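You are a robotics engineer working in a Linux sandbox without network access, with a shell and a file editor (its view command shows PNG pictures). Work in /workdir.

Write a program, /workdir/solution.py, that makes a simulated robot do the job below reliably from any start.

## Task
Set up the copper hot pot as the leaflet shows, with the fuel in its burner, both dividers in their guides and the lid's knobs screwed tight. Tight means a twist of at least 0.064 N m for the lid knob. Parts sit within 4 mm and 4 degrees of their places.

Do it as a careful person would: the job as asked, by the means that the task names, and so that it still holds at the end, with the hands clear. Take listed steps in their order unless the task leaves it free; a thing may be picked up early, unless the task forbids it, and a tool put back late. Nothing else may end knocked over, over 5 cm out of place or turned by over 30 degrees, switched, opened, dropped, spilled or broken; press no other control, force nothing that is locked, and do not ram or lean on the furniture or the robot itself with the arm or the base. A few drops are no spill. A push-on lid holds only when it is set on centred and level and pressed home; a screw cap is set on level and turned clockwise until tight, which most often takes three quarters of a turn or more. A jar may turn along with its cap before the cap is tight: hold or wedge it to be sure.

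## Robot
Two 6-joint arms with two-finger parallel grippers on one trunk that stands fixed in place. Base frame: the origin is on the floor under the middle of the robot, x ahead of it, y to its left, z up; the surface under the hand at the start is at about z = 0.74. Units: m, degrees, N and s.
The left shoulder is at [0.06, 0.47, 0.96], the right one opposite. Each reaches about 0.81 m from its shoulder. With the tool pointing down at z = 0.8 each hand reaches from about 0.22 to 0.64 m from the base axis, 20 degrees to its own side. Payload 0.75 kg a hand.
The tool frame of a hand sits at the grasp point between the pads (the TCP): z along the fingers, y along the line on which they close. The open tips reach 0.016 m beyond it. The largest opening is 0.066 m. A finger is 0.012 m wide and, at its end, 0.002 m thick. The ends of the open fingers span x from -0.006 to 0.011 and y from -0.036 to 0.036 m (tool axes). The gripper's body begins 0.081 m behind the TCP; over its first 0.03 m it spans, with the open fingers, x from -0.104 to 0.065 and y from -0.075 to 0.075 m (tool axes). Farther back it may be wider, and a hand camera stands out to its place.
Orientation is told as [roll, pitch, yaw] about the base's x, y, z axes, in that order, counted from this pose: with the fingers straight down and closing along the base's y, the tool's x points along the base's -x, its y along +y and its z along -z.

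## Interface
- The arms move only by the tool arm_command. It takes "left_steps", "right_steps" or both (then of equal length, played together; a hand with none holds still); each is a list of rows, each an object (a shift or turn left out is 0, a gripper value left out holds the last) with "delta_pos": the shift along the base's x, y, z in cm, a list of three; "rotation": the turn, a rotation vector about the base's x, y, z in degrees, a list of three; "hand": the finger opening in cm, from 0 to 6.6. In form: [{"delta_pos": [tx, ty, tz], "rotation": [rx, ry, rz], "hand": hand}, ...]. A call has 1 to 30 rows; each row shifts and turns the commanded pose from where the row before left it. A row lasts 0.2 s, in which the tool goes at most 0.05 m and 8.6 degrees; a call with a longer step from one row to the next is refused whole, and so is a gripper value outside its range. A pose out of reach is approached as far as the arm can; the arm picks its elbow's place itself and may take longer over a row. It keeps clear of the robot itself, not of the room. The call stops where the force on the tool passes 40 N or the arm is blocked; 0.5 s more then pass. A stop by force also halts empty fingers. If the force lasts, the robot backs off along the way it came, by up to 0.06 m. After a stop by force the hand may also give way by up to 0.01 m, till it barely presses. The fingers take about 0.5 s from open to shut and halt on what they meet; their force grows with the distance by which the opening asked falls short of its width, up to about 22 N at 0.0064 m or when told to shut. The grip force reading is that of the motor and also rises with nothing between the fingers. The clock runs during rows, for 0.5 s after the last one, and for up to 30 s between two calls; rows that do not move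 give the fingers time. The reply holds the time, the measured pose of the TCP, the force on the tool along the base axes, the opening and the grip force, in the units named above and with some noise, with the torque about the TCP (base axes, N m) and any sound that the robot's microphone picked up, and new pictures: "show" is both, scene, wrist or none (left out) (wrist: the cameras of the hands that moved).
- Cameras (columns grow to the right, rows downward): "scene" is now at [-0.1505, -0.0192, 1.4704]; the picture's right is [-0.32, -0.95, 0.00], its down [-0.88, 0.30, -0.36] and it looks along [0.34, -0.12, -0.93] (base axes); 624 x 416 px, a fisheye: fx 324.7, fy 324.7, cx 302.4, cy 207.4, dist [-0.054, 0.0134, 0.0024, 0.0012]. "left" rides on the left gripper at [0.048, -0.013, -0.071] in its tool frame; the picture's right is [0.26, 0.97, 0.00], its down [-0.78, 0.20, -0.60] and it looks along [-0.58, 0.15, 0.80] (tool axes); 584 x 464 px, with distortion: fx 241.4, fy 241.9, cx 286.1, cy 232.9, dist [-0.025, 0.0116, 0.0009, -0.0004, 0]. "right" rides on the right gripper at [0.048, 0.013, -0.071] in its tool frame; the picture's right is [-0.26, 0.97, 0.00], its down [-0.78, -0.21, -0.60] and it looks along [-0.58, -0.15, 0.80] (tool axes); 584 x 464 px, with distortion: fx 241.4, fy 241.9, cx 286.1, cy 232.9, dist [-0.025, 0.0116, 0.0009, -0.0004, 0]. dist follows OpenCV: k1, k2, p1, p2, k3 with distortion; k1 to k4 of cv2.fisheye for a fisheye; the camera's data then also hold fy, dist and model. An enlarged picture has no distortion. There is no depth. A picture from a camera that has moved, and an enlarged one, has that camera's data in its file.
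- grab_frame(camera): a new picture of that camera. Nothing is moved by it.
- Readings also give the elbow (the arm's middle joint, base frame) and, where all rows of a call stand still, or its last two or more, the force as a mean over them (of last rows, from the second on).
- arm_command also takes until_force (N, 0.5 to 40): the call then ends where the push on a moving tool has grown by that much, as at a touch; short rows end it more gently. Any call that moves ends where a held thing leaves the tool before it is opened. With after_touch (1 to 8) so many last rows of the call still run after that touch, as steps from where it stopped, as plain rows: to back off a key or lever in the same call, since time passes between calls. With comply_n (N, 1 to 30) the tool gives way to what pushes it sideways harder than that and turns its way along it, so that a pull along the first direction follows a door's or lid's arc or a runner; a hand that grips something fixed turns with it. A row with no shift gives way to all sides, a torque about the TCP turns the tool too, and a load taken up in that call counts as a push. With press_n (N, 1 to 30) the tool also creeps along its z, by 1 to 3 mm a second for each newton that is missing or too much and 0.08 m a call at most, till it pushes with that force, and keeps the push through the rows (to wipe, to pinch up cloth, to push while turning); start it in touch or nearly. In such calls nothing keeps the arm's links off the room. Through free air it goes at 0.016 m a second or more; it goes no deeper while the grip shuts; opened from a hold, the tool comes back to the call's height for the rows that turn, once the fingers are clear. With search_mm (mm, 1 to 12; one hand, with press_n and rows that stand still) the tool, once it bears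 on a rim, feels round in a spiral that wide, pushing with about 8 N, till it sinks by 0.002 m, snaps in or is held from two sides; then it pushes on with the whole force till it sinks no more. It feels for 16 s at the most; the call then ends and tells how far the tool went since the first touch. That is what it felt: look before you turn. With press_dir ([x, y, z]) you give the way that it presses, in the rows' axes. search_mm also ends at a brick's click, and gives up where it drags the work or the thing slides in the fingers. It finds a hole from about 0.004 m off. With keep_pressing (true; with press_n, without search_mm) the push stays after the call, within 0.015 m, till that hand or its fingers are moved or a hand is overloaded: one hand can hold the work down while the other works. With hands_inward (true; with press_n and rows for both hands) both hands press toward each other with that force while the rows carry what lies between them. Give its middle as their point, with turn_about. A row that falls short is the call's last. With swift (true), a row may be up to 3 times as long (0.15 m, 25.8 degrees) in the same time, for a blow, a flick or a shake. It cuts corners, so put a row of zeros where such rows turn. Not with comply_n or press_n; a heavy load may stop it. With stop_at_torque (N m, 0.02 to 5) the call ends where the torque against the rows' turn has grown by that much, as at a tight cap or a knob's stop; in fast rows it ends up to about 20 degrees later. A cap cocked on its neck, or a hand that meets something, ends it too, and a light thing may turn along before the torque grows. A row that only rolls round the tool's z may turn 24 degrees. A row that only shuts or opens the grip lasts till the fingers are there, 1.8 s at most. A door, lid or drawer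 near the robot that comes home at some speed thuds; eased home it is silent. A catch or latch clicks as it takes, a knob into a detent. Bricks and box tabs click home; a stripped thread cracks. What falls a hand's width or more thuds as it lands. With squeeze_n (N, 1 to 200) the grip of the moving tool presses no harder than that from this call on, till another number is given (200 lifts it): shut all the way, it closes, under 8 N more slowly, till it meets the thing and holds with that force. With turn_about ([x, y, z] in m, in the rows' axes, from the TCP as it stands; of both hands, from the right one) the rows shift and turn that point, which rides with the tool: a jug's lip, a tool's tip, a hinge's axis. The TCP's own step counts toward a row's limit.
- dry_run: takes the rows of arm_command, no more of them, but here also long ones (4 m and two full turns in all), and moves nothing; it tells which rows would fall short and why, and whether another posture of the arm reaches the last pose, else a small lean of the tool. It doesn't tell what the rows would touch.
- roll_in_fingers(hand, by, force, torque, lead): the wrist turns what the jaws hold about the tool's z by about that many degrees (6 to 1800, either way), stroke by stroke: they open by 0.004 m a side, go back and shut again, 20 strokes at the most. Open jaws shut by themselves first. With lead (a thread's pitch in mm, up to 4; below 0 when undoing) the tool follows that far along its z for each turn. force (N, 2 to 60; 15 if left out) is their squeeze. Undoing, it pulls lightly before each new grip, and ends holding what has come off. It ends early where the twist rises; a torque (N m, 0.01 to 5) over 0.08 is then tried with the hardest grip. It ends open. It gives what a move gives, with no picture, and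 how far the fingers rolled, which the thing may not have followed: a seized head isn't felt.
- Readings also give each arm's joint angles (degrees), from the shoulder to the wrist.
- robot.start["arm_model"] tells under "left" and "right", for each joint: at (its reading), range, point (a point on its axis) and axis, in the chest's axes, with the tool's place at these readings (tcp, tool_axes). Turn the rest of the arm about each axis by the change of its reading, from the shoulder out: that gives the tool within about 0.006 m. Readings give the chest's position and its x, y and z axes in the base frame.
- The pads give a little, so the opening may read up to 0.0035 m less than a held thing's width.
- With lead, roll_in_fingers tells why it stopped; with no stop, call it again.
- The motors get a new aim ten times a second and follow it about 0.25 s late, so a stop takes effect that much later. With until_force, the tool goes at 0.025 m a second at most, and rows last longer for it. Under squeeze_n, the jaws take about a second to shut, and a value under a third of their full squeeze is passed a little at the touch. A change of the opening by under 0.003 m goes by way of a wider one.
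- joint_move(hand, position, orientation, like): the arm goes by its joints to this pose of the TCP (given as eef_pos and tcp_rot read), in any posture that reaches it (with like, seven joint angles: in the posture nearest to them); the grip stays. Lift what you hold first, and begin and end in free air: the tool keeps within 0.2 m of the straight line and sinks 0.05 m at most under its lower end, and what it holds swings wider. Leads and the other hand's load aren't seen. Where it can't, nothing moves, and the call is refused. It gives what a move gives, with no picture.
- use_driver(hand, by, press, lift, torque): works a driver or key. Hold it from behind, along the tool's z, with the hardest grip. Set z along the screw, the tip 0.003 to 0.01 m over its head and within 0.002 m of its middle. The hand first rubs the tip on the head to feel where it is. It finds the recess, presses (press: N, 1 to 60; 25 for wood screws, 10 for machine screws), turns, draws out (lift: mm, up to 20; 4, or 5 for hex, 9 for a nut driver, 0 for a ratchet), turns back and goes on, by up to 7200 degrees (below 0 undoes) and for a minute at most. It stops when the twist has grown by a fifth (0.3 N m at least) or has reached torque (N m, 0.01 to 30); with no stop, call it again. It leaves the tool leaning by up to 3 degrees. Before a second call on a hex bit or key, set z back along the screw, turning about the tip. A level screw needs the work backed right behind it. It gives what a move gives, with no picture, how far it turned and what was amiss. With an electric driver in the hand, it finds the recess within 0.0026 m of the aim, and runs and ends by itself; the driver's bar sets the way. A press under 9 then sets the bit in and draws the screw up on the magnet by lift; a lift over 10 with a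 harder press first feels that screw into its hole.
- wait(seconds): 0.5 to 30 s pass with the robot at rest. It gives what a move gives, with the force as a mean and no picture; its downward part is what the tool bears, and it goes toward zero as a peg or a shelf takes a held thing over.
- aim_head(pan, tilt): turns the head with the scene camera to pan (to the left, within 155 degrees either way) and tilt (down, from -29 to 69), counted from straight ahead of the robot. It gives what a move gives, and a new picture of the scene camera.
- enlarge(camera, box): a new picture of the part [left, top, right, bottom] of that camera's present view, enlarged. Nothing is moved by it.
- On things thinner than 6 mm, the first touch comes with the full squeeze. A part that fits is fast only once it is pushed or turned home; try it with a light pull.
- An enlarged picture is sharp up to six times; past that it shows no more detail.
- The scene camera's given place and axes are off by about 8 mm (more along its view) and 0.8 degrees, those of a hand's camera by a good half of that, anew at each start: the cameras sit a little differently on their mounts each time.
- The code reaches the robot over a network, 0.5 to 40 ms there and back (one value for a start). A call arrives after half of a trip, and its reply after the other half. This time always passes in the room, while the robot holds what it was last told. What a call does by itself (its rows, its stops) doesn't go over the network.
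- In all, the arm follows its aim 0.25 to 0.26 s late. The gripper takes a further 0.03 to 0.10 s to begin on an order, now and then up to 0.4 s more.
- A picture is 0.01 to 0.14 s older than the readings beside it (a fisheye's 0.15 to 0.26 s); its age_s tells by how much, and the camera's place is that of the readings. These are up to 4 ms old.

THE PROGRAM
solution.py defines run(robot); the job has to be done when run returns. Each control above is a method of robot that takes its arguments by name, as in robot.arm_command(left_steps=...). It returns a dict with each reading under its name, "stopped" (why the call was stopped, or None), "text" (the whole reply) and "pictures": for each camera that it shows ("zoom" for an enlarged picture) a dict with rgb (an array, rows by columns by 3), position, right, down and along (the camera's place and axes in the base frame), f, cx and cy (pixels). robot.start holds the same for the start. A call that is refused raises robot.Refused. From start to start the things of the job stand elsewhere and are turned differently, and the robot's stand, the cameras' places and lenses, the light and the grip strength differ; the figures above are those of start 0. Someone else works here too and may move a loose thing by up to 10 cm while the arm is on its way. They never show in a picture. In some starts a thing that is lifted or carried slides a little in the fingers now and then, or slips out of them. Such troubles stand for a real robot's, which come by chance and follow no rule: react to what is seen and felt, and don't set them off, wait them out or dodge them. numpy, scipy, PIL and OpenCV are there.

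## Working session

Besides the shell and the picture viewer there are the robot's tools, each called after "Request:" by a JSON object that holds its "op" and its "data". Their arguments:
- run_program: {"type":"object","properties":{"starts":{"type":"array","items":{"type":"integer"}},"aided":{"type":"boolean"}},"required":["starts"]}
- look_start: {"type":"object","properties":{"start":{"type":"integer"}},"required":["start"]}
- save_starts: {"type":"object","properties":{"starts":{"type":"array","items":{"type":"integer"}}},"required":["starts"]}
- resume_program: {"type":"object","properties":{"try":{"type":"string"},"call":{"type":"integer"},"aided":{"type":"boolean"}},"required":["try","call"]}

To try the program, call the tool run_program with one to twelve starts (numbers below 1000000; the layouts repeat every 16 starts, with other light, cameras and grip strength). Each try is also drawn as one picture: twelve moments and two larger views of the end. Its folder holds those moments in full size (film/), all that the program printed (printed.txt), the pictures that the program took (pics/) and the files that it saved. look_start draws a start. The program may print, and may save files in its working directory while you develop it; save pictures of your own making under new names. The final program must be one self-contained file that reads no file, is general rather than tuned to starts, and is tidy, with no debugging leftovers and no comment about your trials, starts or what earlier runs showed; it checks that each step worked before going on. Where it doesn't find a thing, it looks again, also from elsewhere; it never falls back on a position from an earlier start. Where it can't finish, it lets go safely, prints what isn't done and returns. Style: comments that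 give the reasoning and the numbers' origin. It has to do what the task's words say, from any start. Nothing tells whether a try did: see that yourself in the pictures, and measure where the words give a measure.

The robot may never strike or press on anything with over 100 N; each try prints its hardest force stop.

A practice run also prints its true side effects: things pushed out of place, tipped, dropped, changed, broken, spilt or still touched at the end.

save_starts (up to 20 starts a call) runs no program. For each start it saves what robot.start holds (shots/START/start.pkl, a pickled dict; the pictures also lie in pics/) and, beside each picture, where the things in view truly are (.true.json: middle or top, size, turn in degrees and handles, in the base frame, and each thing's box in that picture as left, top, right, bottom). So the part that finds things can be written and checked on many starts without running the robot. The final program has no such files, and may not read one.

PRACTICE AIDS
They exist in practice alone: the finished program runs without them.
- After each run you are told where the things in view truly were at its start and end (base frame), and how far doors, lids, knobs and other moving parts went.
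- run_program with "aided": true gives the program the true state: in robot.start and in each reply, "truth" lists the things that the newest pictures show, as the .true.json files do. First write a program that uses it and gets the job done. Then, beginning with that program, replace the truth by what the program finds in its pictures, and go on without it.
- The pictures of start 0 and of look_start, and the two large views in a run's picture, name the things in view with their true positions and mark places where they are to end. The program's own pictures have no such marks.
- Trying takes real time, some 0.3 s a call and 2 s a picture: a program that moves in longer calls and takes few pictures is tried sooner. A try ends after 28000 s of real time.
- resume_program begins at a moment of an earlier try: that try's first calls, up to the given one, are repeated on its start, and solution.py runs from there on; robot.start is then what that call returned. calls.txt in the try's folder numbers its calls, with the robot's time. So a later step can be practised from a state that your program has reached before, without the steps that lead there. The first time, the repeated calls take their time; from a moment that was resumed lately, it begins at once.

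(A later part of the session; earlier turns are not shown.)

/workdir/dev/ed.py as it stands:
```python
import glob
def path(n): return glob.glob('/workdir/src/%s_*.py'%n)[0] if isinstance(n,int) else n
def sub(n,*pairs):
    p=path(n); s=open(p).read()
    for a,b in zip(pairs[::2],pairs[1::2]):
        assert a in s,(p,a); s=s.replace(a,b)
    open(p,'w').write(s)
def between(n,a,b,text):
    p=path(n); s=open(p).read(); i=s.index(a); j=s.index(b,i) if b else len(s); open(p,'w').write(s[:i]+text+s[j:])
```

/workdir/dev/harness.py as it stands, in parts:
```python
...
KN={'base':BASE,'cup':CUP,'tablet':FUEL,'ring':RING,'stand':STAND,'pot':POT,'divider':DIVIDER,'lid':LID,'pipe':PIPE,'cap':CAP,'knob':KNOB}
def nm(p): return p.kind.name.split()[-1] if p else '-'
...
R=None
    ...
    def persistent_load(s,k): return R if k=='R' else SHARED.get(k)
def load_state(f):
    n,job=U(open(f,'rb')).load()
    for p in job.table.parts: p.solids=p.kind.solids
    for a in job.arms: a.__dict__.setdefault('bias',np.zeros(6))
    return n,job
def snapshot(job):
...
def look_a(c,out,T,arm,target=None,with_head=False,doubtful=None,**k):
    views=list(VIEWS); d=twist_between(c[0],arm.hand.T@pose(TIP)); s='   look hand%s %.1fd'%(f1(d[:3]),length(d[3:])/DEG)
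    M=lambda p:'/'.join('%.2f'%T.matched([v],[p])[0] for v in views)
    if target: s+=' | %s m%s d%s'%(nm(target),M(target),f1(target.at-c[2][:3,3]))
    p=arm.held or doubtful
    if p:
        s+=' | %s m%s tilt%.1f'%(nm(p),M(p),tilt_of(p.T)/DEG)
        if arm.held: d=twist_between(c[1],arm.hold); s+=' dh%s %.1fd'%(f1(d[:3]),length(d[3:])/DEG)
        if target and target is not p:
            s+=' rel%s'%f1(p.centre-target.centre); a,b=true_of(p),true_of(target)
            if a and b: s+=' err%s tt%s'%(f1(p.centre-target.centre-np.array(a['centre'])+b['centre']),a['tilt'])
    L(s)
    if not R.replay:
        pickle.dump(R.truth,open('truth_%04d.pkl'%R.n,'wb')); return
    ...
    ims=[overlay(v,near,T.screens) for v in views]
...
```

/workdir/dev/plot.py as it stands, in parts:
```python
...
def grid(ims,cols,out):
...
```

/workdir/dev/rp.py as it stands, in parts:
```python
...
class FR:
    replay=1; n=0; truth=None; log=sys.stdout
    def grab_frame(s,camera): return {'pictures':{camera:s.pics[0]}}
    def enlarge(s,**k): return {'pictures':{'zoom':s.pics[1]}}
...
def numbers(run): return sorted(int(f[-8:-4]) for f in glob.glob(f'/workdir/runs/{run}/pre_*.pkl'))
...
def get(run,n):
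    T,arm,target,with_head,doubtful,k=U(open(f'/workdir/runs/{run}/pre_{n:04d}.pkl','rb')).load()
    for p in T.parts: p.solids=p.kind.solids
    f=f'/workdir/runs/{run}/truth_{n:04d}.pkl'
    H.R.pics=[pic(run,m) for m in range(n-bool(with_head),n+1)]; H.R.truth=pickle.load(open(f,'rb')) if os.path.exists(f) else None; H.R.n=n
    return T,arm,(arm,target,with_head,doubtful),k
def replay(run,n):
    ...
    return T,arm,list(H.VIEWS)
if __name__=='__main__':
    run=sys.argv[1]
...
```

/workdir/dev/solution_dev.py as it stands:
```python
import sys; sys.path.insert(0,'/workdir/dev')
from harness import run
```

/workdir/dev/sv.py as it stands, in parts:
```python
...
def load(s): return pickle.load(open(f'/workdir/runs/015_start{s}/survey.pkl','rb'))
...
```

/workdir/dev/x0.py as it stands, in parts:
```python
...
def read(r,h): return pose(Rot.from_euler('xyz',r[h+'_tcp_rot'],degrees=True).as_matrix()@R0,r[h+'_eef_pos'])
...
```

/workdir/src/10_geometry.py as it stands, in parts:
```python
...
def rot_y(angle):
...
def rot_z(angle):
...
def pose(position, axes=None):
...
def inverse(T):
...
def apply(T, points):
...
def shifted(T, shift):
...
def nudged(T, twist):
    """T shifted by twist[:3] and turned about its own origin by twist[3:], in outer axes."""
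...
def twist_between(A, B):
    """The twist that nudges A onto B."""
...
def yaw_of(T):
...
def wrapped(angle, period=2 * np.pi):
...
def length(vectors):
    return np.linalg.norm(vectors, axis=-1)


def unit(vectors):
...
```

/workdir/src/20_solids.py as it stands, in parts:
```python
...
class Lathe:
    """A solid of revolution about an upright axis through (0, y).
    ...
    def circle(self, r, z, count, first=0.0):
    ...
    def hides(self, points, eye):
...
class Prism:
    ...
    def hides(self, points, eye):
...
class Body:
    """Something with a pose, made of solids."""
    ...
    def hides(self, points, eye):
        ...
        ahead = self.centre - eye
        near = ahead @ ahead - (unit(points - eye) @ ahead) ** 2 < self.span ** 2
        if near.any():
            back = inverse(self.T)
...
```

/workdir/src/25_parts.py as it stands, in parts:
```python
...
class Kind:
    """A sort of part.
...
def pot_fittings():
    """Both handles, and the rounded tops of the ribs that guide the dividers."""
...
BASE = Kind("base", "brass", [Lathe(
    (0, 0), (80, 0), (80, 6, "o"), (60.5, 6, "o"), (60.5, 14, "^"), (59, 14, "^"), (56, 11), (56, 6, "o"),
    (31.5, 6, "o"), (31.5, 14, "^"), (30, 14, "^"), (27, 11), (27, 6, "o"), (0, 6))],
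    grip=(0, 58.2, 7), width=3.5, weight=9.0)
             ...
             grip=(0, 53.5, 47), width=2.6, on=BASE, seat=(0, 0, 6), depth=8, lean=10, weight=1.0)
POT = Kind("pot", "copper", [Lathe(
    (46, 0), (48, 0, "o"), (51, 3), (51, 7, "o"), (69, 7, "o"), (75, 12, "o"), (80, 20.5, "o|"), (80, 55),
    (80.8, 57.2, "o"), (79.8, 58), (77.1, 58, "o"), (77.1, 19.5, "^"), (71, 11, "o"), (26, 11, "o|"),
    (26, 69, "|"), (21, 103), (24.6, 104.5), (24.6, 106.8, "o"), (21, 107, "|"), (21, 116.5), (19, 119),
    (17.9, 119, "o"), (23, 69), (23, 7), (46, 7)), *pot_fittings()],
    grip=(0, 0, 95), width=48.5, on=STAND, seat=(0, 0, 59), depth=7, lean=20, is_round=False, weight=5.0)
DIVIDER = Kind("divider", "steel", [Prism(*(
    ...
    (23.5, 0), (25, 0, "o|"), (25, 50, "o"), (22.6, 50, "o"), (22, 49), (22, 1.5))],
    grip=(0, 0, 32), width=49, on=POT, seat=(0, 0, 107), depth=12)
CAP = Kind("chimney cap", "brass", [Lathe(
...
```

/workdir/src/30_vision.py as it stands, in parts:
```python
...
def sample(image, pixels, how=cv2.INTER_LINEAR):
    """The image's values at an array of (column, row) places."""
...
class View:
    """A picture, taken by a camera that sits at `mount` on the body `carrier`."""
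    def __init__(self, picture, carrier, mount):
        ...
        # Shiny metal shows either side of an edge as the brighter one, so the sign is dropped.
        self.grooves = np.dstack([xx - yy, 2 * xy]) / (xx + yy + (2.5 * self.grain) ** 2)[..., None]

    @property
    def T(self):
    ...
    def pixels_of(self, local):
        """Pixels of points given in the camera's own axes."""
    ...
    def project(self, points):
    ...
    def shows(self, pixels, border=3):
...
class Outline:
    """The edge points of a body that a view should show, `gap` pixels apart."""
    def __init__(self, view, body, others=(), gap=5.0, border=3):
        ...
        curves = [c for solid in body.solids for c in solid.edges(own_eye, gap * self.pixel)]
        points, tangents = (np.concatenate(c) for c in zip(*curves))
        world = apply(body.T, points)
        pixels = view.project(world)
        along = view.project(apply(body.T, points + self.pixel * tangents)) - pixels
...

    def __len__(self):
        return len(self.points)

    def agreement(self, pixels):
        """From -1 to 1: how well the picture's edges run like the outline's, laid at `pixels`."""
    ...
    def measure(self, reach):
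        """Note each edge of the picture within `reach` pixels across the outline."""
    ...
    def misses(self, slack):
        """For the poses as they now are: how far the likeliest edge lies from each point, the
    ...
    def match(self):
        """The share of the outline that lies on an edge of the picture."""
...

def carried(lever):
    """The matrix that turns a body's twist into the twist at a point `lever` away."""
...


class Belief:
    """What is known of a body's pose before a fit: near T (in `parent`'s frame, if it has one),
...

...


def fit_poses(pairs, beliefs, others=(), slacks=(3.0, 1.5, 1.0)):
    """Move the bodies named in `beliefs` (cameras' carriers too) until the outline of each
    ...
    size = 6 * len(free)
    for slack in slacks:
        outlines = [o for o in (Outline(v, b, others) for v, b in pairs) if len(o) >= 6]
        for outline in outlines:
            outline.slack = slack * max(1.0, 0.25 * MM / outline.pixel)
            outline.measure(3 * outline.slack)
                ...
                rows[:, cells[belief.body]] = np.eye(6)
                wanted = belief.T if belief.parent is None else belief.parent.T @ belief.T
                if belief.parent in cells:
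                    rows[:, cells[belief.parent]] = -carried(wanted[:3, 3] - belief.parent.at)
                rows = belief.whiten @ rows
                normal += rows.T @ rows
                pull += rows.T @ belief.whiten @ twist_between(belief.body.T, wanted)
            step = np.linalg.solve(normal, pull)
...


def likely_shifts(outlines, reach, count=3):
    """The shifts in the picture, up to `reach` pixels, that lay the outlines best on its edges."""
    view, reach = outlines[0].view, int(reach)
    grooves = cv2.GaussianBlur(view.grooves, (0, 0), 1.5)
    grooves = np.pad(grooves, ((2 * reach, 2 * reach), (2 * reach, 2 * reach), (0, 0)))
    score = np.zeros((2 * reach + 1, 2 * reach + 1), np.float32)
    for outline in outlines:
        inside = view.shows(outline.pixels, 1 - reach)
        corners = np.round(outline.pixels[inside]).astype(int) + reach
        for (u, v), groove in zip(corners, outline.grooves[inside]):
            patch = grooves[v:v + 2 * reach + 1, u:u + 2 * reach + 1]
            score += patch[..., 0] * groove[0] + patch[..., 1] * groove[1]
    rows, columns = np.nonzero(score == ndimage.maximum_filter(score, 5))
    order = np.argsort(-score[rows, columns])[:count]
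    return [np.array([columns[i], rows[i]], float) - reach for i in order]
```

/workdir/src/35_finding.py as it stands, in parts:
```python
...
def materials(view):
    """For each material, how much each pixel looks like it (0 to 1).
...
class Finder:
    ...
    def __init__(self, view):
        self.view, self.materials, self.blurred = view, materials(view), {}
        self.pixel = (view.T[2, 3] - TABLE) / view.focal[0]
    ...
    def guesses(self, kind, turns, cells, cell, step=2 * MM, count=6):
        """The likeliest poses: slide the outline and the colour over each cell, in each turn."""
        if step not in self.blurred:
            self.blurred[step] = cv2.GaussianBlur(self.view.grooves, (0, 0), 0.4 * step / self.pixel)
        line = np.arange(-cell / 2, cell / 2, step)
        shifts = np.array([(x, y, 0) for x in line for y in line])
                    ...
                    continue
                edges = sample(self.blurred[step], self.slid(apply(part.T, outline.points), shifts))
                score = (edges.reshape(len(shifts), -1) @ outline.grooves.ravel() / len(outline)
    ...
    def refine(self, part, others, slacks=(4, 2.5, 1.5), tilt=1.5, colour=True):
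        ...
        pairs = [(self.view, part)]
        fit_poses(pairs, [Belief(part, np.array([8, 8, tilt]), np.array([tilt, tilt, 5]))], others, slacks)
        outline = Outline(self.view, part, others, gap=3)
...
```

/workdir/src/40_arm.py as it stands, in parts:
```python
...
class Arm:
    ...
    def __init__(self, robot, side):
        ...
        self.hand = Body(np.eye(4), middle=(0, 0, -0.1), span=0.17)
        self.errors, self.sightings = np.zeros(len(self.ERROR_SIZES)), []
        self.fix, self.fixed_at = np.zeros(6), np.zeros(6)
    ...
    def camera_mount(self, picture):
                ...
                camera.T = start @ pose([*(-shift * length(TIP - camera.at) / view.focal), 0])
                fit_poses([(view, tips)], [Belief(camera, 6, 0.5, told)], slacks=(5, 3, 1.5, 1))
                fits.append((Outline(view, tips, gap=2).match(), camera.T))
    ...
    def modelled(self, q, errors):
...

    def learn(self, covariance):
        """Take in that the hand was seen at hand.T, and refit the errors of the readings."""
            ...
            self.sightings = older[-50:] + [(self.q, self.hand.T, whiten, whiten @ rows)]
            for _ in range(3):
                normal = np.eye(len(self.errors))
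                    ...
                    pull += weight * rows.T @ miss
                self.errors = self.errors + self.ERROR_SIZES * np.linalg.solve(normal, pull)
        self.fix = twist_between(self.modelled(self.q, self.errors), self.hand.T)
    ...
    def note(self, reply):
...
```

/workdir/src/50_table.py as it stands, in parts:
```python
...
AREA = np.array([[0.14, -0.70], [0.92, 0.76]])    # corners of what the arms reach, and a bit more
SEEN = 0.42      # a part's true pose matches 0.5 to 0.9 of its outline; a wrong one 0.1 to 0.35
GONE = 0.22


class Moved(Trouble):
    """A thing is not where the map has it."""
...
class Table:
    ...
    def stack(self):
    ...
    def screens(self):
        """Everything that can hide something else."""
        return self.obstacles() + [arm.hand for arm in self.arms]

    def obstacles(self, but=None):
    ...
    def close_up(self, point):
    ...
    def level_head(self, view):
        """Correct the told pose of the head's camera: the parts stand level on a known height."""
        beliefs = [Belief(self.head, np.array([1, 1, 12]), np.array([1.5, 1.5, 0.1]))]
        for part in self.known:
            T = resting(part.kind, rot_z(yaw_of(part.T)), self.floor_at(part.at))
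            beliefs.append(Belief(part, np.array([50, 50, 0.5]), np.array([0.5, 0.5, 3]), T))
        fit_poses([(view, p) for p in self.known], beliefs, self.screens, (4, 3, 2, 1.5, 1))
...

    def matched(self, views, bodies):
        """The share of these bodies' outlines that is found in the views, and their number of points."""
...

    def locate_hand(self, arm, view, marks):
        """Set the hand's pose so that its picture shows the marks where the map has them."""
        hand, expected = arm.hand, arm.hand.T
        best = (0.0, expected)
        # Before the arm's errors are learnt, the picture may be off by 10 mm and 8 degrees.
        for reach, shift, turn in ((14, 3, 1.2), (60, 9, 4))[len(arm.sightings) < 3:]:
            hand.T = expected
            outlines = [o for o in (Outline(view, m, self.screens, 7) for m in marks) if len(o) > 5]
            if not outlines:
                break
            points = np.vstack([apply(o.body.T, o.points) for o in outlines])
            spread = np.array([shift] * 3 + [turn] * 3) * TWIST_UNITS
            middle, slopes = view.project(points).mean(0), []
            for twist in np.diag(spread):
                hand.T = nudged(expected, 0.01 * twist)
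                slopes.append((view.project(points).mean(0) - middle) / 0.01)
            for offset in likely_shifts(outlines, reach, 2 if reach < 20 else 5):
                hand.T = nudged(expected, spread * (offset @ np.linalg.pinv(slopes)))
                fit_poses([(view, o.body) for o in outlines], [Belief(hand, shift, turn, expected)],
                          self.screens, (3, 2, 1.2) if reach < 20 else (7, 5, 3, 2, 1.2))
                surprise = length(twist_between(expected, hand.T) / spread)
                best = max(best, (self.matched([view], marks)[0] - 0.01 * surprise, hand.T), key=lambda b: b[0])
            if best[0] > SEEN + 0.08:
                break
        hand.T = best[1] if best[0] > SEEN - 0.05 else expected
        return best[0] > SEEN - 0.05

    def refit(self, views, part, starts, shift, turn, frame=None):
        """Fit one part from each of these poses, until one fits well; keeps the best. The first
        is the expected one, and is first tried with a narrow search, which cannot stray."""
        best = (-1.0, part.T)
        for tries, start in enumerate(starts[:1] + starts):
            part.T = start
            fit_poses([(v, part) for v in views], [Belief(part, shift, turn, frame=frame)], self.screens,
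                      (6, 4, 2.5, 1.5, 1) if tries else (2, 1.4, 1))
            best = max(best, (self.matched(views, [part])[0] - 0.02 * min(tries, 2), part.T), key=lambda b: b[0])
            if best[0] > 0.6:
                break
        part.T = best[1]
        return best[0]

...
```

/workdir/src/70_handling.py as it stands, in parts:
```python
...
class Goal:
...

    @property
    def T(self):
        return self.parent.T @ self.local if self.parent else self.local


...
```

```bash
cd /workdir; cat > dev/fit_fittings2.py <<'E'
from lib import *
from PIL import Image
S=pickle.load(open('/tmp/potviews.pkl','rb'))
D=[]
for run,n,pic,vT,bT,scr in S:
    v=View(pic,Body(vT),np.eye(4)); v.g0=v.grooves; D.append([v,bT,[Body(*s) for s in scr]+[Body(bT,POT.solids[:1],POT.middle,POT.span)],run,n])
def handles(p):
    xo,hw,z,r,xi,hc=p
    for s in(-1,1):
        yield Rod((xo*s,-hc,z),(xo*s,hc,z),r)
        for t in(-1,1): yield Rod((81*s,hw*t,z),(xi*s,hw*t,z),r)
def ribs(p):
    y,z,r=p
    for s in(-1,1):
        for t in(-1,1):
            yield Rod((27*s,y*t,z),(31*s,y*t,z),r); yield Rod((72*s,y*t,z),(76*s,y*t,z),r)
def score(d,sol,T=None):
    o=Outline(d[0],Body(d[1] if T is None else T,list(sol)),d[2][-1:],gap=2)
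    return o.agreement(o.pixels).sum()*o.pixel/MM if len(o) else 0
h=np.array([99,17,45,2.9,91,9.]); 
for blur in(2.5,1.5,.5,.5):
    for d in D: d[0].grooves=cv2.GaussianBlur(d[0].g0,(0,0),blur)
    if blur>2:
        g=[(sum(score(d,handles([x,17,z,2.6,91,9])) for d in D[::2]),x,z) for x in np.arange(94,101,1.) for z in np.arange(38,50,1.)]; print(sorted(g)[-3:]); h[0],h[2]=max(g)[1:]
    for d in D: d[1]=max((d[1]@pose(0,rot_z(a*DEG)) for a in np.arange(-1.5,1.6,.25)),key=lambda T:score(d,handles(h),T))
    for i in range(4):
        c=[h+np.eye(6)[i]*s*(.5 if i==3 else 1) for s in np.arange(-.9,1,.3)]; h=max(c,key=lambda p:sum(score(d,handles(p)) for d in D))
    print(h,sum(score(d,handles(h)) for d in D),flush=True)
pickle.dump([d[1] for d in D],open('/tmp/potT.pkl','wb'))
print([round(wrapped(yaw_of(d[1])-yaw_of(s[4]))/DEG,1).item() for d,s in zip(D,S)])
E
time python dev/fit_fittings2.py
```

```text
[(np.float64(420.1164945831509), np.float64(98.0), np.float64(44.0)), (np.float64(426.5032106850656), np.float64(97.0), np.float64(45.0)), (np.float64(430.0259165731908), np.float64(97.0), np.float64(44.0))]
[97.   17.   44.    2.45 91.    9.  ] 890.0324024225949
[97.6  17.   44.    2.15 91.    9.  ] 1021.8258595339395
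[97.3  17.   44.    2.15 91.    9.  ] 1082.925374537653
[97.3  17.   44.    2.15 91.    9.  ] 1083.3574952948113
[2.3, 3.5, -0.2, 3.5, -0.2, 1.5, 0.2, 0.0, 0.2, -0.8, 0.2, -0.5, 0.2, -0.5, -0.8, -1.0, 0.8, 0.5, 0.5, 0.5, -0.8, 0.3, -0.8, 0.3, -0.8, 0.2, -0.8, 0.2, -0.8, 0.2, 0.2, -1.7, 0.0, -2.3, 0.0, 0.0]
real	0m9.055s
user	0m8.975s
sys	0m0.272s
```

```bash
cd /workdir; cat > /tmp/t.py <<'E'
import sys; sys.path.insert(0,'/workdir/dev')
exec(open('/workdir/dev/fit_fittings2.py').read().split('h=np.array')[0])
Ts=pickle.load(open('/tmp/potT.pkl','rb'))
def crop(i,pt,half,sols,out=400):
    d=D[i]; v=d[0]; T=Ts[i]; c=v.project(apply(T,np.array(pt)*MM)); px=length(apply(T,np.array(pt)*MM)-v.T[:3,3])/v.focal[0]; k=out/2/(half*MM/px)
    M=np.array([[k,0,out/2-k*c[0]],[0,k,out/2-k*c[1]]]); im=cv2.warpAffine((255*(v.picture['rgb']/255)**.6).astype('u1'),M,(out,out),flags=cv2.INTER_CUBIC)
    o=Outline(v,Body(T,list(sols)+POT.solids[:1],POT.middle,POT.span),[],gap=12/k)
    for p in o.pixels@M[:,:2].T+M[:,2]: cv2.circle(im,(int(p[0]*16),int(p[1]*16)),12,(0,255,255),-1,cv2.LINE_AA,4)
    cv2.putText(im,'%s %d'%(d[3][-1],d[4]),(3,14),0,.5,(255,255,255)); return im
sol=list(handles([97.3,17,44,2.4,91,9]))+list(ribs([4,49.8,1.1]))
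def near(i,r,z):
    d=D[i]; c=[(s*r,0,z) for s in(-1,1)]; return min(c,key=lambda p:length(d[0].project(apply(Ts[i],np.array(p)*MM))-[290,130]))
if __name__=='__main__':
  ims=[crop(i,near(i,r,45),h,sol) for i,r,h in[(7,65,48),(11,75,40),(13,65,48),(14,65,48),(6,83,24),(6,30,14),(10,83,24),(10,-30,14)]]
  grid(ims,4,'/workdir/pics/a.png')
E
python /tmp/t.py
```

```text
(no output)
```

View /workdir/pics/a.png

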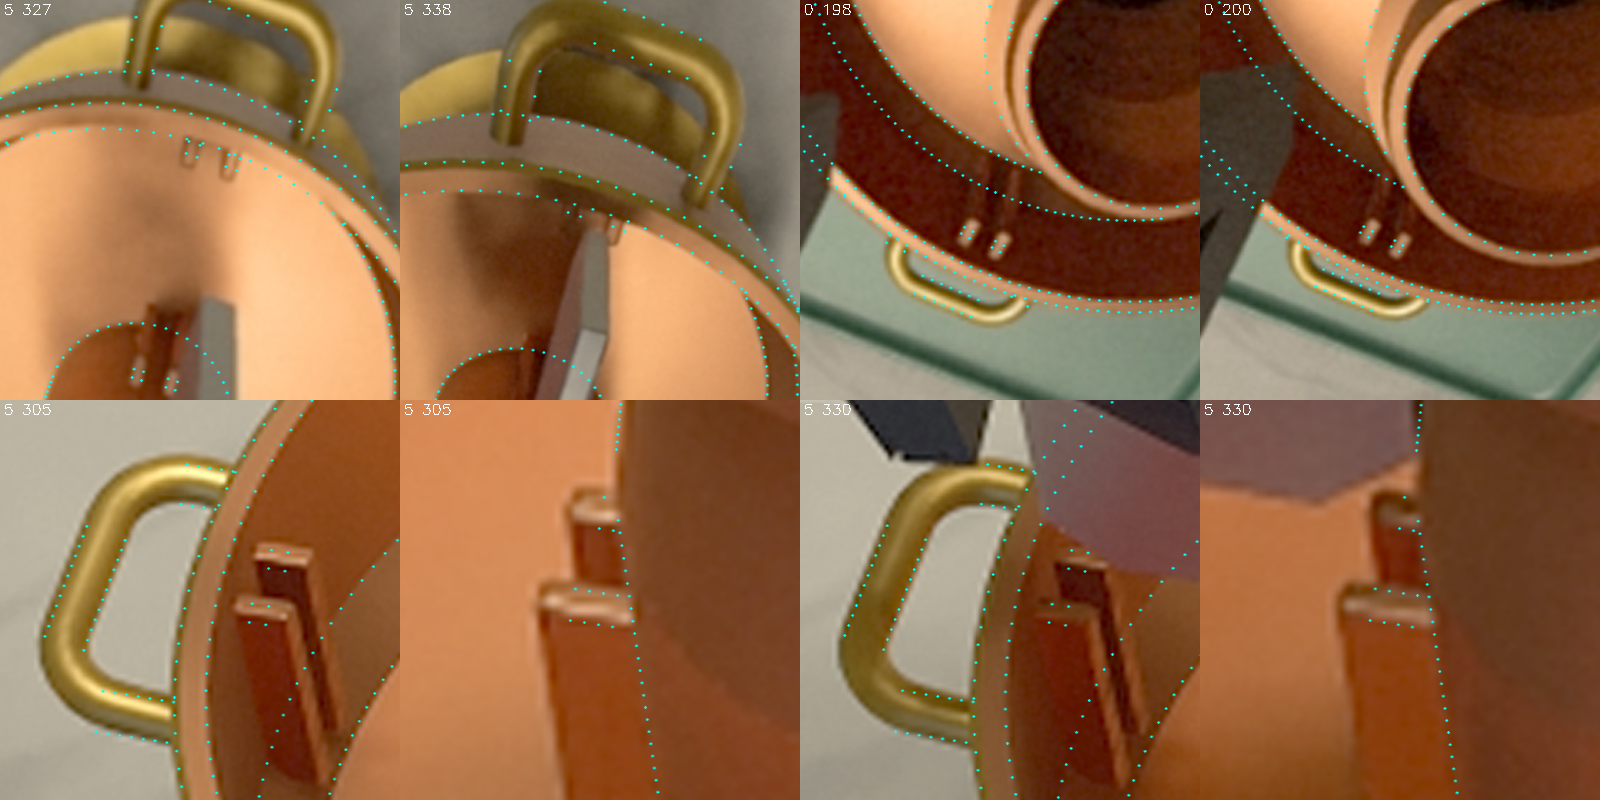

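```bash
cd /workdir; python - <<'E'
import sys; sys.path.insert(0,'dev')
from ed import *
between(25,"def pot_fittings","BASE = Kind",'''def pot_fittings():
    """Both handles, and the ribs that guide the dividers."""
    for s in (-1, 1):
        yield Rod((97.4 * s, -10, 44), (97.4 * s, 10, 44), 2.35)
        for t in (-1, 1):
            yield Rod((81 * s, 17 * t, 44), (91 * s, 17 * t, 44), 2.35)
            yield Rod((26.5 * s, 4 * t, 49.9), (32 * s, 4 * t, 49.9), 1.0)
            yield Rod((71 * s, 4 * t, 49.9), (76.5 * s, 4 * t, 49.9), 1.0)


''')
E
cat > dev/ringstat.py <<'E'
from rp import *
import collections
H.L=lambda *a:None; H.overlay=lambda *a:np.zeros((2,2,3),'u1')
ST=collections.defaultdict(list)
for run in sys.argv[1:]:
    for n in numbers(run)[::2]:
        T,arm,V=replay(run,n)
        for vi,v in enumerate(V):
            for p in T.known:
                if not isinstance(p.solids[0],Lathe): continue
                o=Outline(v,p,T.screens)
                if len(o)<40 or o.match()<.42: continue
                g,w,_,_=o.misses(max(1,.4*MM/o.pixel)); rz=np.c_[length(o.points[:,:2]),o.points[:,2]]; pr=p.solids[0].profile
                d=length(rz[:,None]-pr); i=np.where(d.min(1)<1e-6,d.argmin(1),-1)
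                for k in set(i): ST[nm(p),k,vi].append((w[i==k].sum(),(i==k).sum(),(w*g*o.pixel/MM)[i==k].sum()))
for name,kind in KN.items():
    ks=sorted({k for a,k,_ in ST if a==name}); s=name+': '
    for k in ks:
        s+='(%g,%g)'%tuple(kind.solids[0].profile[k]/MM) if k>=0 else 'rest'
        for vi in(0,1):
            a=np.array(ST.get((name,k,vi),[(0,1e-9,0)])).sum(0); s+=' %d%+.1f'%(100*a[0]/a[1],a[2]/(a[0]+1e-9)) if a[1]>20 else ' -'
        s+='; '
    print(s)
E
time python dev/ringstat.py 019_start5 019_start2 019_start0
```

```text
base: (80,6) 85-0.1 86-0.1; (60.5,6) 80+0.1 83+0.0; (60.5,14) 80+0.0 80+0.0; (59,14) 24+0.5 9+0.7; (56,6) 88-0.0 75+0.1; (31.5,6) 74+0.2 72+0.1; (31.5,14) 64+0.0 67+0.1; (30,14) 17+0.6 3+0.8; (27,6) 75+0.0 34+0.2; 
cup: rest 54-0.0 64-0.0; (26,1.5) 44+0.0 57+0.0; (26,28) 72-0.0 87-0.0; (23.3,28) 67+0.1 84+0.0; (22.5,5) 44+0.0 67+0.1; 
tablet: rest 73+0.0 39-0.0; (20,1.5) 76-0.0 66+0.0; (20,18.5) 84-0.0 73+0.0; 
ring: rest 58+0.0 59+0.0; (30,0) 54+0.0 57-0.0; (30,10) 85-0.0 86+0.0; (16.5,10) 70+0.1 87+0.0; (16.5,22) 62-0.0 78+0.0; (13,22) 79+0.1 75-0.2; (13,7) 61-0.1 83-0.0; 
stand: rest 61-0.0 57+0.0; (52,0) 60-0.1 58-0.0; (55,0) 64-0.1 65-0.1; (55,66) 66+0.1 86+0.0; (52.2,66) 64+0.1 71-0.1; 
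pot: rest 57+0.0 52+0.0; (48,0) 27+1.8 -; (69,7) 45-0.0 -; (75,12) 21-0.8 50+0.1; (80,20.5) 56-0.2 61-0.0; (80.8,57.2) 70-0.2 60-0.3; (77.1,58) 75+0.1 64+0.1; (77.1,19.5) 21-0.2 41-0.0; (71,11) 86+0.1 46+0.4; (26,11) 63-0.0 68+0.1; (24.6,106.8) 45+0.1 75+0.1; (17.9,119) 58+0.2 93+0.0; 
divider: 
lid: rest 38+0.0 -; (74,0) 16-0.1 -; (82,8.3) 85-0.0 -; (73,16.1) 58-0.1 -; (30,16.1) 83+0.2 -; (30,30) 40+0.3 -; (27,30) 64+0.6 -; (27,14.8) 58-0.0 -; 
pipe: rest 73+0.0 -; (25,0) 82+0.1 -; (25,50) 56+0.2 -; (22.6,50) 73+0.5 -; 
cap: rest 60+0.0 -; (19,0) - -; (26,9.5) 83-0.0 -; (7,13.5) 72+0.4 -; (7,26) 32+0.3 -; 
knob: rest - 67+0.0; (8.9,0) - 54-0.0; (12.2,14.2) - 32+0.0; (12.2,24) 65-0.0 63-0.0; 
real	2m2.271s
user	2m1.042s
sys	0m0.382s
```

```bash
cd /workdir; cat > dev/ba2.py <<'E'
"""profile bundle adjustment: views = [(View, T, screens)]"""
from lib import *
def ba(kind,views,fixed,iters=6):
    L=kind.solids[0]; pr=L.profile; n=len(pr); p0=pr.copy()
    B=[(v,Body(T,[L],kind.middle,kind.span),scr) for v,T,scr in views]
    for it in range(iters):
        N=np.eye(2*n)/(1.5*MM)**2; g=((p0-pr)/(1.5*MM)**2).ravel(); ms=[]; W=np.zeros((n,2))
        for i,j in fixed: N[2*i+j,2*i+j]+=1e14
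        for v,b,scr in B:
            sl=[2.5,2,1.5,1.2,1,1][min(it,5)]
            fit_poses([(v,b)],[Belief(b,3,(2,2,.01))],scr,(sl,))
            o=Outline(v,b,scr); ms.append(o.match()); sl*=max(1,.25*MM/o.pixel); o.measure(3*sl); miss,w,slope,world=o.misses(sl)
            rz=np.c_[length(o.points[:,:2]),o.points[:,2]]; d=length(rz[:,None]-pr); idx=d.argmin(1); w=w*(d.min(1)<1e-6)
            A=np.zeros((len(w),2*n)); rad=unit(o.points*[1,1,0])@b.T[:3,:3].T
            A[np.arange(len(w)),2*idx]=(slope*rad).sum(1); A[np.arange(len(w)),2*idx+1]=slope@b.T[:3,2]
            np.add.at(W,idx,np.c_[w,d.min(1)<1e-6]); w=w/(.49+(.3*MM/o.pixel)**2)
            C=np.hstack([slope,np.cross(world-b.at,slope)]); Q=np.linalg.inv(C.T@(C*w[:,None])+np.eye(6)*100); K=A.T@(C*w[:,None])
            N+=A.T@(A*w[:,None])-K@Q@K.T; g+=A.T@(w*miss)-K@Q@C.T@(w*miss)
        pr+=np.linalg.solve(N,g).reshape(n,2); print('%.3f'%np.mean(ms),end=' ')
    print(); print('; '.join('(%g,%g)->(%.2f,%.2f) %.2f'%(*p0[i]/MM,*pr[i]/MM,W[i,0]/W[i,1]) for i in range(n) if W[i,1]>20))
if __name__=='__main__':
    S=pickle.load(open('/tmp/potviews.pkl','rb')); L=POT.solids[0]; L.rings+=[9,14,20,7]; L.profile[7,1]=55.5*MM
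    ba(POT,[(View(pic,Body(vT),np.eye(4)),bT,[Body(*s) for s in scr]) for run,n,pic,vT,bT,scr in S],[(10,0),(10,1)])
E
python dev/ba2.py
```

```text
0.585 0.669 0.679 0.685 0.688 0.693 
(80,20.5)->(80.16,19.82) 0.61; (80,55.5)->(81.45,56.87) 0.81; (80.8,57.2)->(81.45,56.86) 0.81; (79.8,58)->(80.30,58.35) 0.72; (77.1,58)->(77.10,58.00) 0.79; (77.1,19.5)->(77.23,19.59) 0.29; (71,11)->(70.76,10.75) 0.85; (26,11)->(25.94,10.74) 0.70; (26,69)->(26.03,68.01) 0.47; (24.6,106.8)->(24.62,106.16) 0.68; (19,119)->(19.72,118.19) 0.71; (17.9,119)->(17.94,118.20) 0.82
```

```bash
cd /workdir; cp -r src /tmp/src_019; python - <<'E'
import sys; sys.path.insert(0,'dev')
from ed import *
sub(10,"    return np.linalg.norm(vectors, axis=-1)","    return np.sqrt(np.einsum(\"...i,...i\", vectors, vectors))")
sub(25,'(59, 14, "^")','(59, 14)','(30, 14, "^")','(30, 14)')
between(25,'POT = Kind','    grip=(0, 0, 95)','''POT = Kind("pot", "copper", [Lathe(
    (46, 0), (48, 0), (51, 3), (51, 7), (69, 7, "o"), (75, 12, "o"), (80.1, 20.1, "o|"), (80.1, 55.5),
    (81.4, 57.2, "o"), (80.3, 58.6, "o"), (77.1, 58.3, "o"), (77.1, 19.5), (70.8, 11, "o"), (26, 11, "o|"),
    (26, 68.3, "|"), (21, 103), (24.6, 104), (24.6, 106.5, "o"), (21, 106.5, "|"), (21, 116.5),
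    (19.7, 118.5, "o"), (17.9, 118.5, "o"), (23, 68), (23, 7), (46, 7)), *pot_fittings()],
''')
sub(25,"seat=(0, 0, 107)","seat=(0, 0, 106.5)")
sub(20,"""        near = ahead @ ahead - (unit(points - eye) @ ahead) ** 2 < self.span ** 2
""","""        far = length(points - eye)
        along = np.minimum((points - eye) @ ahead / far, far)
        near = length((points - eye) * (along / far)[:, None] - ahead) < self.span
""")
between(30,"        world = apply(body.T, points)\n","    def __len__",'''        self.points, self.tangents = (np.concatenate(c) for c in zip(*curves))
        keep = self.project() & view.shows(self.pixels, border)
        world = apply(body.T, self.points)
        for other in [b for b in others if b is not body] + [body]:
            if keep.any():
                keep[keep] = ~other.hides(world[keep], eye)
        self.points, self.tangents = self.points[keep], self.tangents[keep]
        self.project()

    def project(self):
        """Lay the points in the picture; tells which of them are not seen end-on."""
        ends = self.points + np.array([0, self.pixel])[:, None, None] * self.tangents
        self.pixels, ahead = self.view.pixels_of(apply(inverse(self.view.T) @ self.body.T, ends))
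        self.along = unit(ahead - self.pixels)
        self.normals = self.along[:, ::-1] * [1, -1]
        nx, ny = self.normals.T
        self.grooves = np.stack([nx * nx - ny * ny, 2 * nx * ny], 1).astype(np.float32)
        return length(ahead - self.pixels) > 0.15

''')
sub(30,"        points, tangents = (np.concatenate(c) for c in zip(*curves))\n","")
between(30,"class Belief","def fit_poses",'''def spread(shift, turn, frame=None):
    """The covariance of a pose that is known to so many mm along, and degrees about, three axes:
    the map's, or those of `frame`, a pose counted from the body's origin."""
    frame = np.eye(4) if frame is None else frame
    sizes = np.concatenate([np.ones(3) * shift * MM, np.ones(3) * turn * DEG])
    root = carried(-frame[:3, 3]) @ np.kron(np.eye(2), frame[:3, :3]) * sizes
    return root @ root.T


class Belief:
    """What is known of a body's pose before a fit: it is near T, or where it is now.
    With a parent, T counts in that body's frame."""

    def __init__(self, body, covariance, T=None, parent=None):
        self.body, self.parent = body, parent
        if T is None:
            T = body.T if parent is None else inverse(parent.T) @ body.T
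        self.T, self.whiten = T.copy(), np.linalg.inv(np.linalg.cholesky(covariance))

    @property
    def expected(self):
        return self.T if self.parent is None else self.parent.T @ self.T

    def misses(self):
        return self.whiten @ twist_between(self.body.T, self.expected)


''')
sub(30,"""    for slack in slacks:
        outlines = [o for o in (Outline(v, b, others) for v, b in pairs) if len(o) >= 6]
        for outline in outlines:
""","""    for slack, before in zip(slacks, (np.inf,) + slacks):
        if before > 3:    # after a small move the same points are in sight
            outlines = outlines_of(pairs, others)
        for outline in outlines:
            outline.project()
""","""                wanted = belief.T if belief.parent is None else belief.parent.T @ belief.T
""","","-carried(wanted[:3, 3] - ","-carried(belief.expected[:3, 3] - ","rows.T @ belief.whiten @ twist_between(belief.body.T, wanted)","rows.T @ belief.misses()",
"def carried(lever):",'''def outlines_of(pairs, others, gap=5.0):
    return [o for o in (Outline(view, body, others, gap) for view, body in pairs) if len(o) >= 8]


def matched(outlines):
    """The share of all these outlines' points that lies on edges."""
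    return sum(o.match() * len(o) for o in outlines) / max(sum(map(len, outlines)), 1)


def evidence(outlines):
    """The log odds that outlines lie right: a quarter of the points hit some edge by chance,
    and three neighbours count as one."""
    return sum((o.match() - 0.25) * len(o) for o in outlines) / 3


def carried(lever):''')
between(30,"def likely_shifts",None,'''def likely_shifts(outlines, reach, count=3):
    """The shifts in the picture, up to `reach` pixels, that lay the outlines best on its edges."""
    view, reach = outlines[0].view, int(reach)
    grooves = np.pad(view.blurred(1.5), ((reach, reach), (reach, reach), (0, 0)))
    score = np.zeros((2 * reach + 1, 2 * reach + 1), np.float32)
    for outline in outlines:
        for (u, v), groove in zip(np.round(outline.pixels).astype(int), outline.grooves):
            patch = grooves[v:v + 2 * reach + 1, u:u + 2 * reach + 1]
            score += patch[..., 0] * groove[0] + patch[..., 1] * groove[1]
    rows, columns = np.nonzero(score == ndimage.maximum_filter(score, 5))
    order = np.argsort(-score[rows, columns])[:count]
    return [np.array([columns[i], rows[i]], float) - reach for i in order]


def likely_poses(outlines, poses, count=3):
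    """Of many poses for one body, some 2 mm apart, the few unlike ones that fit best."""
    poses, score, best = np.array(poses), 0, []
    for outline in outlines:
        view, some = outline.view, slice(None, None, len(outline) // 80 + 1)
        local = inverse(view.T) @ poses
        pixels = view.pixels_of(outline.points[some] @ local[:, :3, :3].swapaxes(1, 2) + local[:, None, :3, 3])
        edges = sample(view.blurred(np.ceil(0.7 * MM / outline.pixel)), pixels) * view.shows(pixels)[..., None]
        score = score + (edges * outline.grooves[some]).sum((1, 2)) * some.step
    corners = outlines[0].points[::len(outlines[0]) // 8]
    for T in poses[np.argsort(-score)[:60]]:
        if all(length(apply(T, corners) - apply(other, corners)).max() > 3 * MM for other in best):
            best.append(T)
    return best[:count]
''')
sub(30,"""    @property
    def T(self):
        return self.carrier.T @ self.mount
""","""        self.blurs = {}

    @property
    def T(self):
        return self.carrier.T @ self.mount

    def blurred(self, pixels):
        if pixels not in self.blurs:
            self.blurs[pixels] = cv2.GaussianBlur(self.grooves, (0, 0), pixels)
        return self.blurs[pixels]
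""","[..., None]\n\n        self.blurs","[..., None]\n        self.blurs")
sub(35,"self.view, self.materials, self.blurred = view, materials(view), {}","self.view, self.materials = view, materials(view)",
"""        if step not in self.blurred:
            self.blurred[step] = cv2.GaussianBlur(self.view.grooves, (0, 0), 0.4 * step / self.pixel)
""","        grooves = self.view.blurred(round(0.4 * step / self.pixel, 1))\n","sample(self.blurred[step],","sample(grooves,",
"Belief(part, np.array([8, 8, tilt]), np.array([tilt, tilt, 5]))","Belief(part, spread((8, 8, tilt), (tilt, tilt, 5)))")
sub(40,"Belief(camera, 6, 0.5, told)","Belief(camera, spread(6, 0.5), told)",
"self.errors, self.sightings = np.zeros(len(self.ERROR_SIZES)), []","self.errors, self.unknown, self.sightings = np.zeros(len(self.ERROR_SIZES)), np.eye(len(self.ERROR_SIZES)), []")
between(40,"    def learn(self","            for _ in range(3):",'''    def error_slopes(self):
        now = self.modelled(self.q, self.errors)
        return np.array([twist_between(now, self.modelled(self.q, self.errors + 0.01 * step))
                         for step in np.diag(self.ERROR_SIZES)]).T / 0.01

    def doubt(self):
        """The covariance of the hand's pose before a look: from what is not yet learnt, and from
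        what the model leaves out, which is about 1.5 mm and half a degree."""
        slopes = self.error_slopes()
        return slopes @ self.unknown @ slopes.T + spread(1.5 + 0.2 * self.load, 0.6)

    def learn(self, covariance):
        """Take in that the hand was seen at hand.T, and refit the errors of the readings."""
        whiten = np.linalg.inv(np.linalg.cholesky(covariance + spread(0.7, 0.2)))
        if self.load < 2:
            older = [s for s in self.sightings if np.abs(s[0] - self.q).max() > 3 * DEG]
            self.sightings = older[-50:] + [(self.q, self.hand.T, whiten, whiten @ self.error_slopes())]
''')
sub(40,"                self.errors = self.errors + self.ERROR_SIZES * np.linalg.solve(normal, pull)","                self.unknown = np.linalg.inv(normal)\n                self.errors = self.errors + self.ERROR_SIZES * (self.unknown @ pull)")
sub(50,"Belief(self.head, np.array([1, 1, 12]), np.array([1.5, 1.5, 0.1]))","Belief(self.head, spread((1, 1, 12), (1.5, 1.5, 0.1)))","Belief(part, np.array([50, 50, 0.5]), np.array([0.5, 0.5, 3]), T)","Belief(part, spread((50, 50, 0.5), (0.5, 0.5, 3)), T)",
"        return self.obstacles() + [arm.hand for arm in self.arms]","        return [arm.hand for arm in self.arms] + self.known + self.furniture")
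between(50,"    def matched(self",None,'''    def locate_hand(self, arm, view, marks):
        """Set the hand's pose so that its picture shows the marks where the map has them.
        Tells the covariance, or None where too little is in sight."""
        hand, doubt = arm.hand, arm.doubt()
        belief, root = Belief(hand, doubt), np.linalg.cholesky(doubt)
        outlines = outlines_of([(view, mark) for mark in marks], self.screens, 7)
        if not outlines:
            return None
        pairs = [(view, o.body) for o in outlines]
        points = np.vstack([apply(o.body.T, o.points) for o in outlines])
        middle, slopes = view.project(points).mean(0), []
        for twist in root.T:
            hand.T = nudged(belief.T, 0.01 * twist)
            slopes.append((view.project(points).mean(0) - middle) / 0.01)
        reach = min(3.5 * np.linalg.norm(slopes, 2), 70)
        best = (4.0, belief.T, None)
        for offset in likely_shifts(outlines, reach, 3 if reach < 35 else 5):
            hand.T = nudged(belief.T, root @ (offset @ np.linalg.pinv(slopes)))
            covariance = fit_poses(pairs, [belief], self.screens, (7, 5, 3, 2, 1.2)[2 * (reach < 35):])[hand]
            outlines = outlines_of(pairs, self.screens)
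            best = max(best, (evidence(outlines) - length(belief.misses()) ** 2 / 2, hand.T, covariance),
                       key=lambda b: b[0])
            if best[0] > 25 and matched(outlines) > SURE:
                break
        hand.T = best[1]
        return best[2]

    def refit(self, views, beliefs, guesses):
        """Fit the part of the first belief: where it is expected, and unless that fits well, at the
        likeliest of the guesses too. Keeps the best fit, and tells how well it matches."""
        own, part = beliefs[0], beliefs[0].body
        pairs, expected = [(view, part) for view in views], own.T
        first = {belief.body: belief.body.T for belief in beliefs}

        def starts():
            yield expected, (2, 1.4, 1)
            yield expected, (6, 4, 2.5, 1.5, 1)
            for body, T in first.items():
                body.T = T
            outlines = outlines_of(pairs, self.screens)
            for T in likely_poses(outlines, guesses()) if outlines else ():
                yield expected @ inverse(first[part]) @ T, (3, 2, 1.4, 1)

        best = (-np.inf,)
        for tries, (own.T, slacks) in enumerate(starts()):
            for body, T in first.items():
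                body.T = T
            part.T = own.expected
            fit_poses(pairs, beliefs, self.screens, slacks)
            outlines = outlines_of(pairs, self.screens)
            score = evidence(outlines) - min(tries, 2) - sum(length(b.misses()) ** 2 / 2 for b in beliefs)
            best = max(best, (score, matched(outlines), {body: body.T for body in first}), key=lambda b: b[0])
            if all(outline.match() > SURE for outline in outlines):
                break
        for body, T in best[2].items():
            body.T = T
        return best[1]

    def locate_held(self, arm, views, doubt):
        """A part may slide along the pads or pivot between them."""
        part, hand = arm.held, arm.hand
        part.T = hand.T @ arm.hold
        pivot = hand.T @ pose(TIP)
        frame, offset = shifted(pivot, -part.at), inverse(pivot) @ part.T

        def slides():
            return [pivot @ pose([x * MM, 0, z * MM], rot_y(a * DEG)) @ offset
                    for x in range(-8, 9, 2) for z in range(-6, 13, 2) for a in range(-21, 22, 3)]

        beliefs = [Belief(part, spread((2.5, 0.5, 2.5), (1.5, 4, 1.5), frame), parent=hand), Belief(hand, doubt)]
        if self.refit(views, beliefs, slides) < GONE:
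            hand.T = beliefs[1].T
            part.T = hand.T @ arm.hold
        return Belief(part, spread((1.5, 0.4, 1.5), (1, 2, 1), frame), parent=hand)

    def locate_loose(self, part, views, shift, turn):
        """A part may have been nudged, or have caught on a rim."""
        T, radius = part.T, part.kind.radius
        tilts = [np.r_[0, 0, rise, rot_z(a)[:, 0] * rise / radius]
                 for rise in (2 * MM, 4 * MM) for a in np.arange(6) * 60 * DEG]

        def nudges():
            return [shifted(start, [x * MM, y * MM, 0]) for x in range(-14, 15, 2) for y in range(-14, 15, 2)
                    for start in starts]

        starts = [T, shifted(T, 7 * MM * UP)] + [nudged(T, tilt) for tilt in tilts]
        return self.refit(views, [Belief(part, spread(shift, turn))], nudges)

    def look(self, arm, target=None, with_head=False, doubtful=None):
        """Measure the hand, what it holds and the parts near it against each other.

        target must be seen where the map has it; doubtful is a part that may be well off its pose.
        """
        arm.note(self.robot.grab_frame(camera=arm.side))
        views = [View(arm.reply["pictures"][arm.side], arm.hand, arm.mount)]
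        if with_head:
            views.append(self.close_up((2 * target.centre + (arm.held or target).centre) / 3))
        marks = [p for p in self.known + self.racks
                 if p not in (arm.held, doubtful) and length(p.at - arm.hand.at) < 0.4]
        expected = Belief(arm.hand, 4 * arm.doubt())
        located = self.locate_hand(arm, views[0], marks)
        beliefs = [expected]
        if arm.held:
            beliefs.append(self.locate_held(arm, views, arm.doubt() if located is None else located + spread(0.5, 0.1)))
        if doubtful:
            self.locate_loose(doubtful, views, 3, 4)
            beliefs.append(Belief(doubtful, spread(3, 4)))
        pairs = [(o.view, o.body) for o in outlines_of(itertools.product(views, marks), self.screens)
                 if o.match() > GONE or o.body is target]
        beliefs += [Belief(p, spread((1.2, 1.2, 0.4), (0.4, 0.4, 1.5)), p.anchor)
                    for p in dict.fromkeys(body for _, body in pairs)]
        pairs += [(v, p) for v in views for p in (arm.held, doubtful) if p]
        covariance = fit_poses(pairs, beliefs, self.screens, (2, 1.4, 1))[arm.hand]
        if arm.held:
            arm.hold = inverse(arm.hand.T) @ arm.held.T
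        if located is not None or (with_head and arm.held):
            arm.learn(covariance)
        arm.note(arm.reply)
        if target:
            outlines = outlines_of(itertools.product(views, self.stack if target.seated else [target]), self.screens)
            if sum(map(len, outlines)) > 25 and matched(outlines) < GONE:
                raise Moved(f"the {target.kind.name} is not where it was")
        return views
''')
sub(50,'''SEEN = 0.42      # a part's true pose matches 0.5 to 0.9 of its outline; a wrong one 0.1 to 0.35
GONE = 0.22
''','''# At its true pose 0.5 to 0.9 of a part's outline lies on edges; at a wrong one 0.05 to 0.35.
GONE, SEEN, SURE = 0.25, 0.42, 0.56
''')
sub('dev/rp.py',"{'pictures':{camera:s.pics[0]}}","dict(s.reply,pictures={camera:s.pics[0]})","    for p in T.parts: p.solids=p.kind.solids\n","""    for p in T.parts: p.solids=p.kind.solids
    H.R.reply=arm.reply; H.mend(T)
""")
sub('dev/harness.py',"    for a in job.arms: a.__dict__.setdefault('bias',np.zeros(6))\n","    mend(job.table)\n","def load_state","""def mend(T):
    for a in T.arms: a.__dict__.setdefault('unknown',np.linalg.inv(np.eye(30)+sum(s[3].T@s[3] for s in a.sightings)))
def load_state""","T.matched([v],[p])[0]","Outline(v,p,T.screens).match()")
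E
time python dev/rp.py 019_start0 0 222 | cut -c1-150 | awk 'NR<12||NR>48'; time python dev/rp.py 019_start2 318 400 | cut -c1-150
```

```text
16    look hand[5.0 -3.2 2.6] 2.7d
18    look hand[0.3 -0.2 -0.5] 0.4d
20    look hand[-1.2 2.4 0.6] 0.2d
22    look hand[-1.0 0.9 -1.1] 0.3d
24    look hand[1.1 0.9 -0.8] 0.5d
27    look hand[11.1 3.0 -0.4] 4.0d
29    look hand[0.5 1.4 1.7] 0.3d
31    look hand[-5.6 -0.2 -0.9] 0.4d
33    look hand[-0.0 -0.6 -0.6] 0.2d
35    look hand[-0.2 -1.3 0.1] 0.3d
39    look hand[0.2 -0.2 -1.1] 0.3d | base m0.84 d[-0.4 -0.5 0.1]
198    look hand[-0.5 -0.7 0.0] 0.4d | pot m0.80 d[1.0 -0.9 0.1]
200    look hand[0.1 0.1 -0.1] 0.1d | pot m0.81 d[0.1 -0.0 -0.0]
203    look hand[-0.3 -0.1 0.3] 0.2d | pot m0.75 d[-0.1 0.1 -0.0]
207    look hand[1.1 -0.5 0.1] 0.3d | pot m0.72 tilt0.7 dh[0.2 0.0 0.1] 0.2d
210    look hand[1.3 -0.2 -1.5] 0.2d | stand m0.00/0.26 d[-2.2 -0.1 -0.0] | pot m0.81/0.66 tilt0.3 dh[0.1 -0.1 0.2] 0.3d rel[2.7 1.3 113.2]
213    look hand[1.5 0.5 -1.7] 0.2d | stand m0.00/0.00 d[0.0 0.0 0.0] | pot m0.81/0.65 tilt0.1 dh[0.2 -0.0 0.2] 0.2d rel[2.3 -2.0 94.6]
220    look hand[0.9 -0.4 -0.5] 0.2d | stand m0.00/0.50 d[-0.5 -0.3 -0.0] | pot m0.81/0.65 tilt0.2 dh[0.2 -0.0 0.3] 0.2d rel[1.5 -0.5 96.5]
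319    look hand[0.0 0.0 0.0] 0.0d | pot m0.35/0.76 d[1.1 -0.0 0.3] | pot m0.35/0.76 tilt0.2
322    look hand[0.7 -1.1 -0.5] 0.2d | divider m0.57 d[-0.8 0.9 -0.0]
324    look hand[2.9 1.0 0.0] 0.9d | divider m0.41 d[-0.5 -0.1 0.0]
330    look hand[0.4 -0.0 0.2] 1.0d | divider m0.55 d[0.7 0.3 -0.1]
335    look hand[-0.4 -1.0 -3.7] 1.1d | divider m0.39 tilt5.1 dh[2.3 -0.8 -1.5] 4.4d
338    look hand[1.5 1.2 -1.1] 0.4d | pot m0.68/0.72 d[1.6 -0.2 -0.4] | divider m0.60/0.84 tilt3.8 dh[-3.2 0.5 -2.3] 4.6d rel[7.8 52.0 102.2]
341    look hand[0.8 -0.8 -0.5] 0.3d | pot m0.59/0.68 d[0.1 -0.2 -0.6] | divider m0.56/0.55 tilt1.5 dh[2.3 -0.6 3.5] 1.6d rel[9.2 50.2 12.9]
347    look hand[1.0 0.1 -0.9] 0.8d | pot m0.61/0.68 d[0.5 -0.0 -0.9] | divider m0.57/0.51 tilt0.4 dh[0.2 -0.1 -0.2] 0.8d rel[9.7 50.7 15.9]
350    look hand[0.4 -0.1 -1.0] 1.1d | pot m0.48/0.67 d[0.3 -0.5 -0.9] | divider m0.59/0.35 tilt0.2 dh[0.1 0.2 0.3] 0.3d rel[9.8 49.9 -27.9]
356    look hand[1.5 0.7 -1.7] 0.7d | divider m0.53/0.64 d[-0.4 0.2 0.5] | divider m0.53/0.64 tilt0.6
359    look hand[0.0 0.0 0.0] 0.0d | divider m0.60 d[-0.3 -1.2 0.0]
361 TROUBLE the divider is not where it was
361    look hand[0.0 0.0 0.0] 0.0d | divider m0.03 d[-0.6 -0.2 0.0]
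365    look hand[-3.0 1.4 -3.2] 0.7d | divider m0.47 d[0.3 -0.8 0.1]
370    look hand[-2.3 -1.2 0.3] 0.5d | divider m0.51 tilt2.7 dh[-1.5 1.2 1.9] 3.7d
real	0m27.796s
user	0m26.104s
sys	0m0.597s

real	0m9.725s
user	0m9.185s
sys	0m0.276s
```

```bash
cd /tmp/rp; python - <<'E'
from PIL import Image
import numpy as np
a=[np.array(Image.open(f'look_0{n}.jpg'))[:464,:584] for n in(319,324,335,350)]
Image.fromarray(np.vstack([np.hstack(a[:2]),np.hstack(a[2:])])).save('/workdir/pics/a.png')
E
```

```text
(no output)
```

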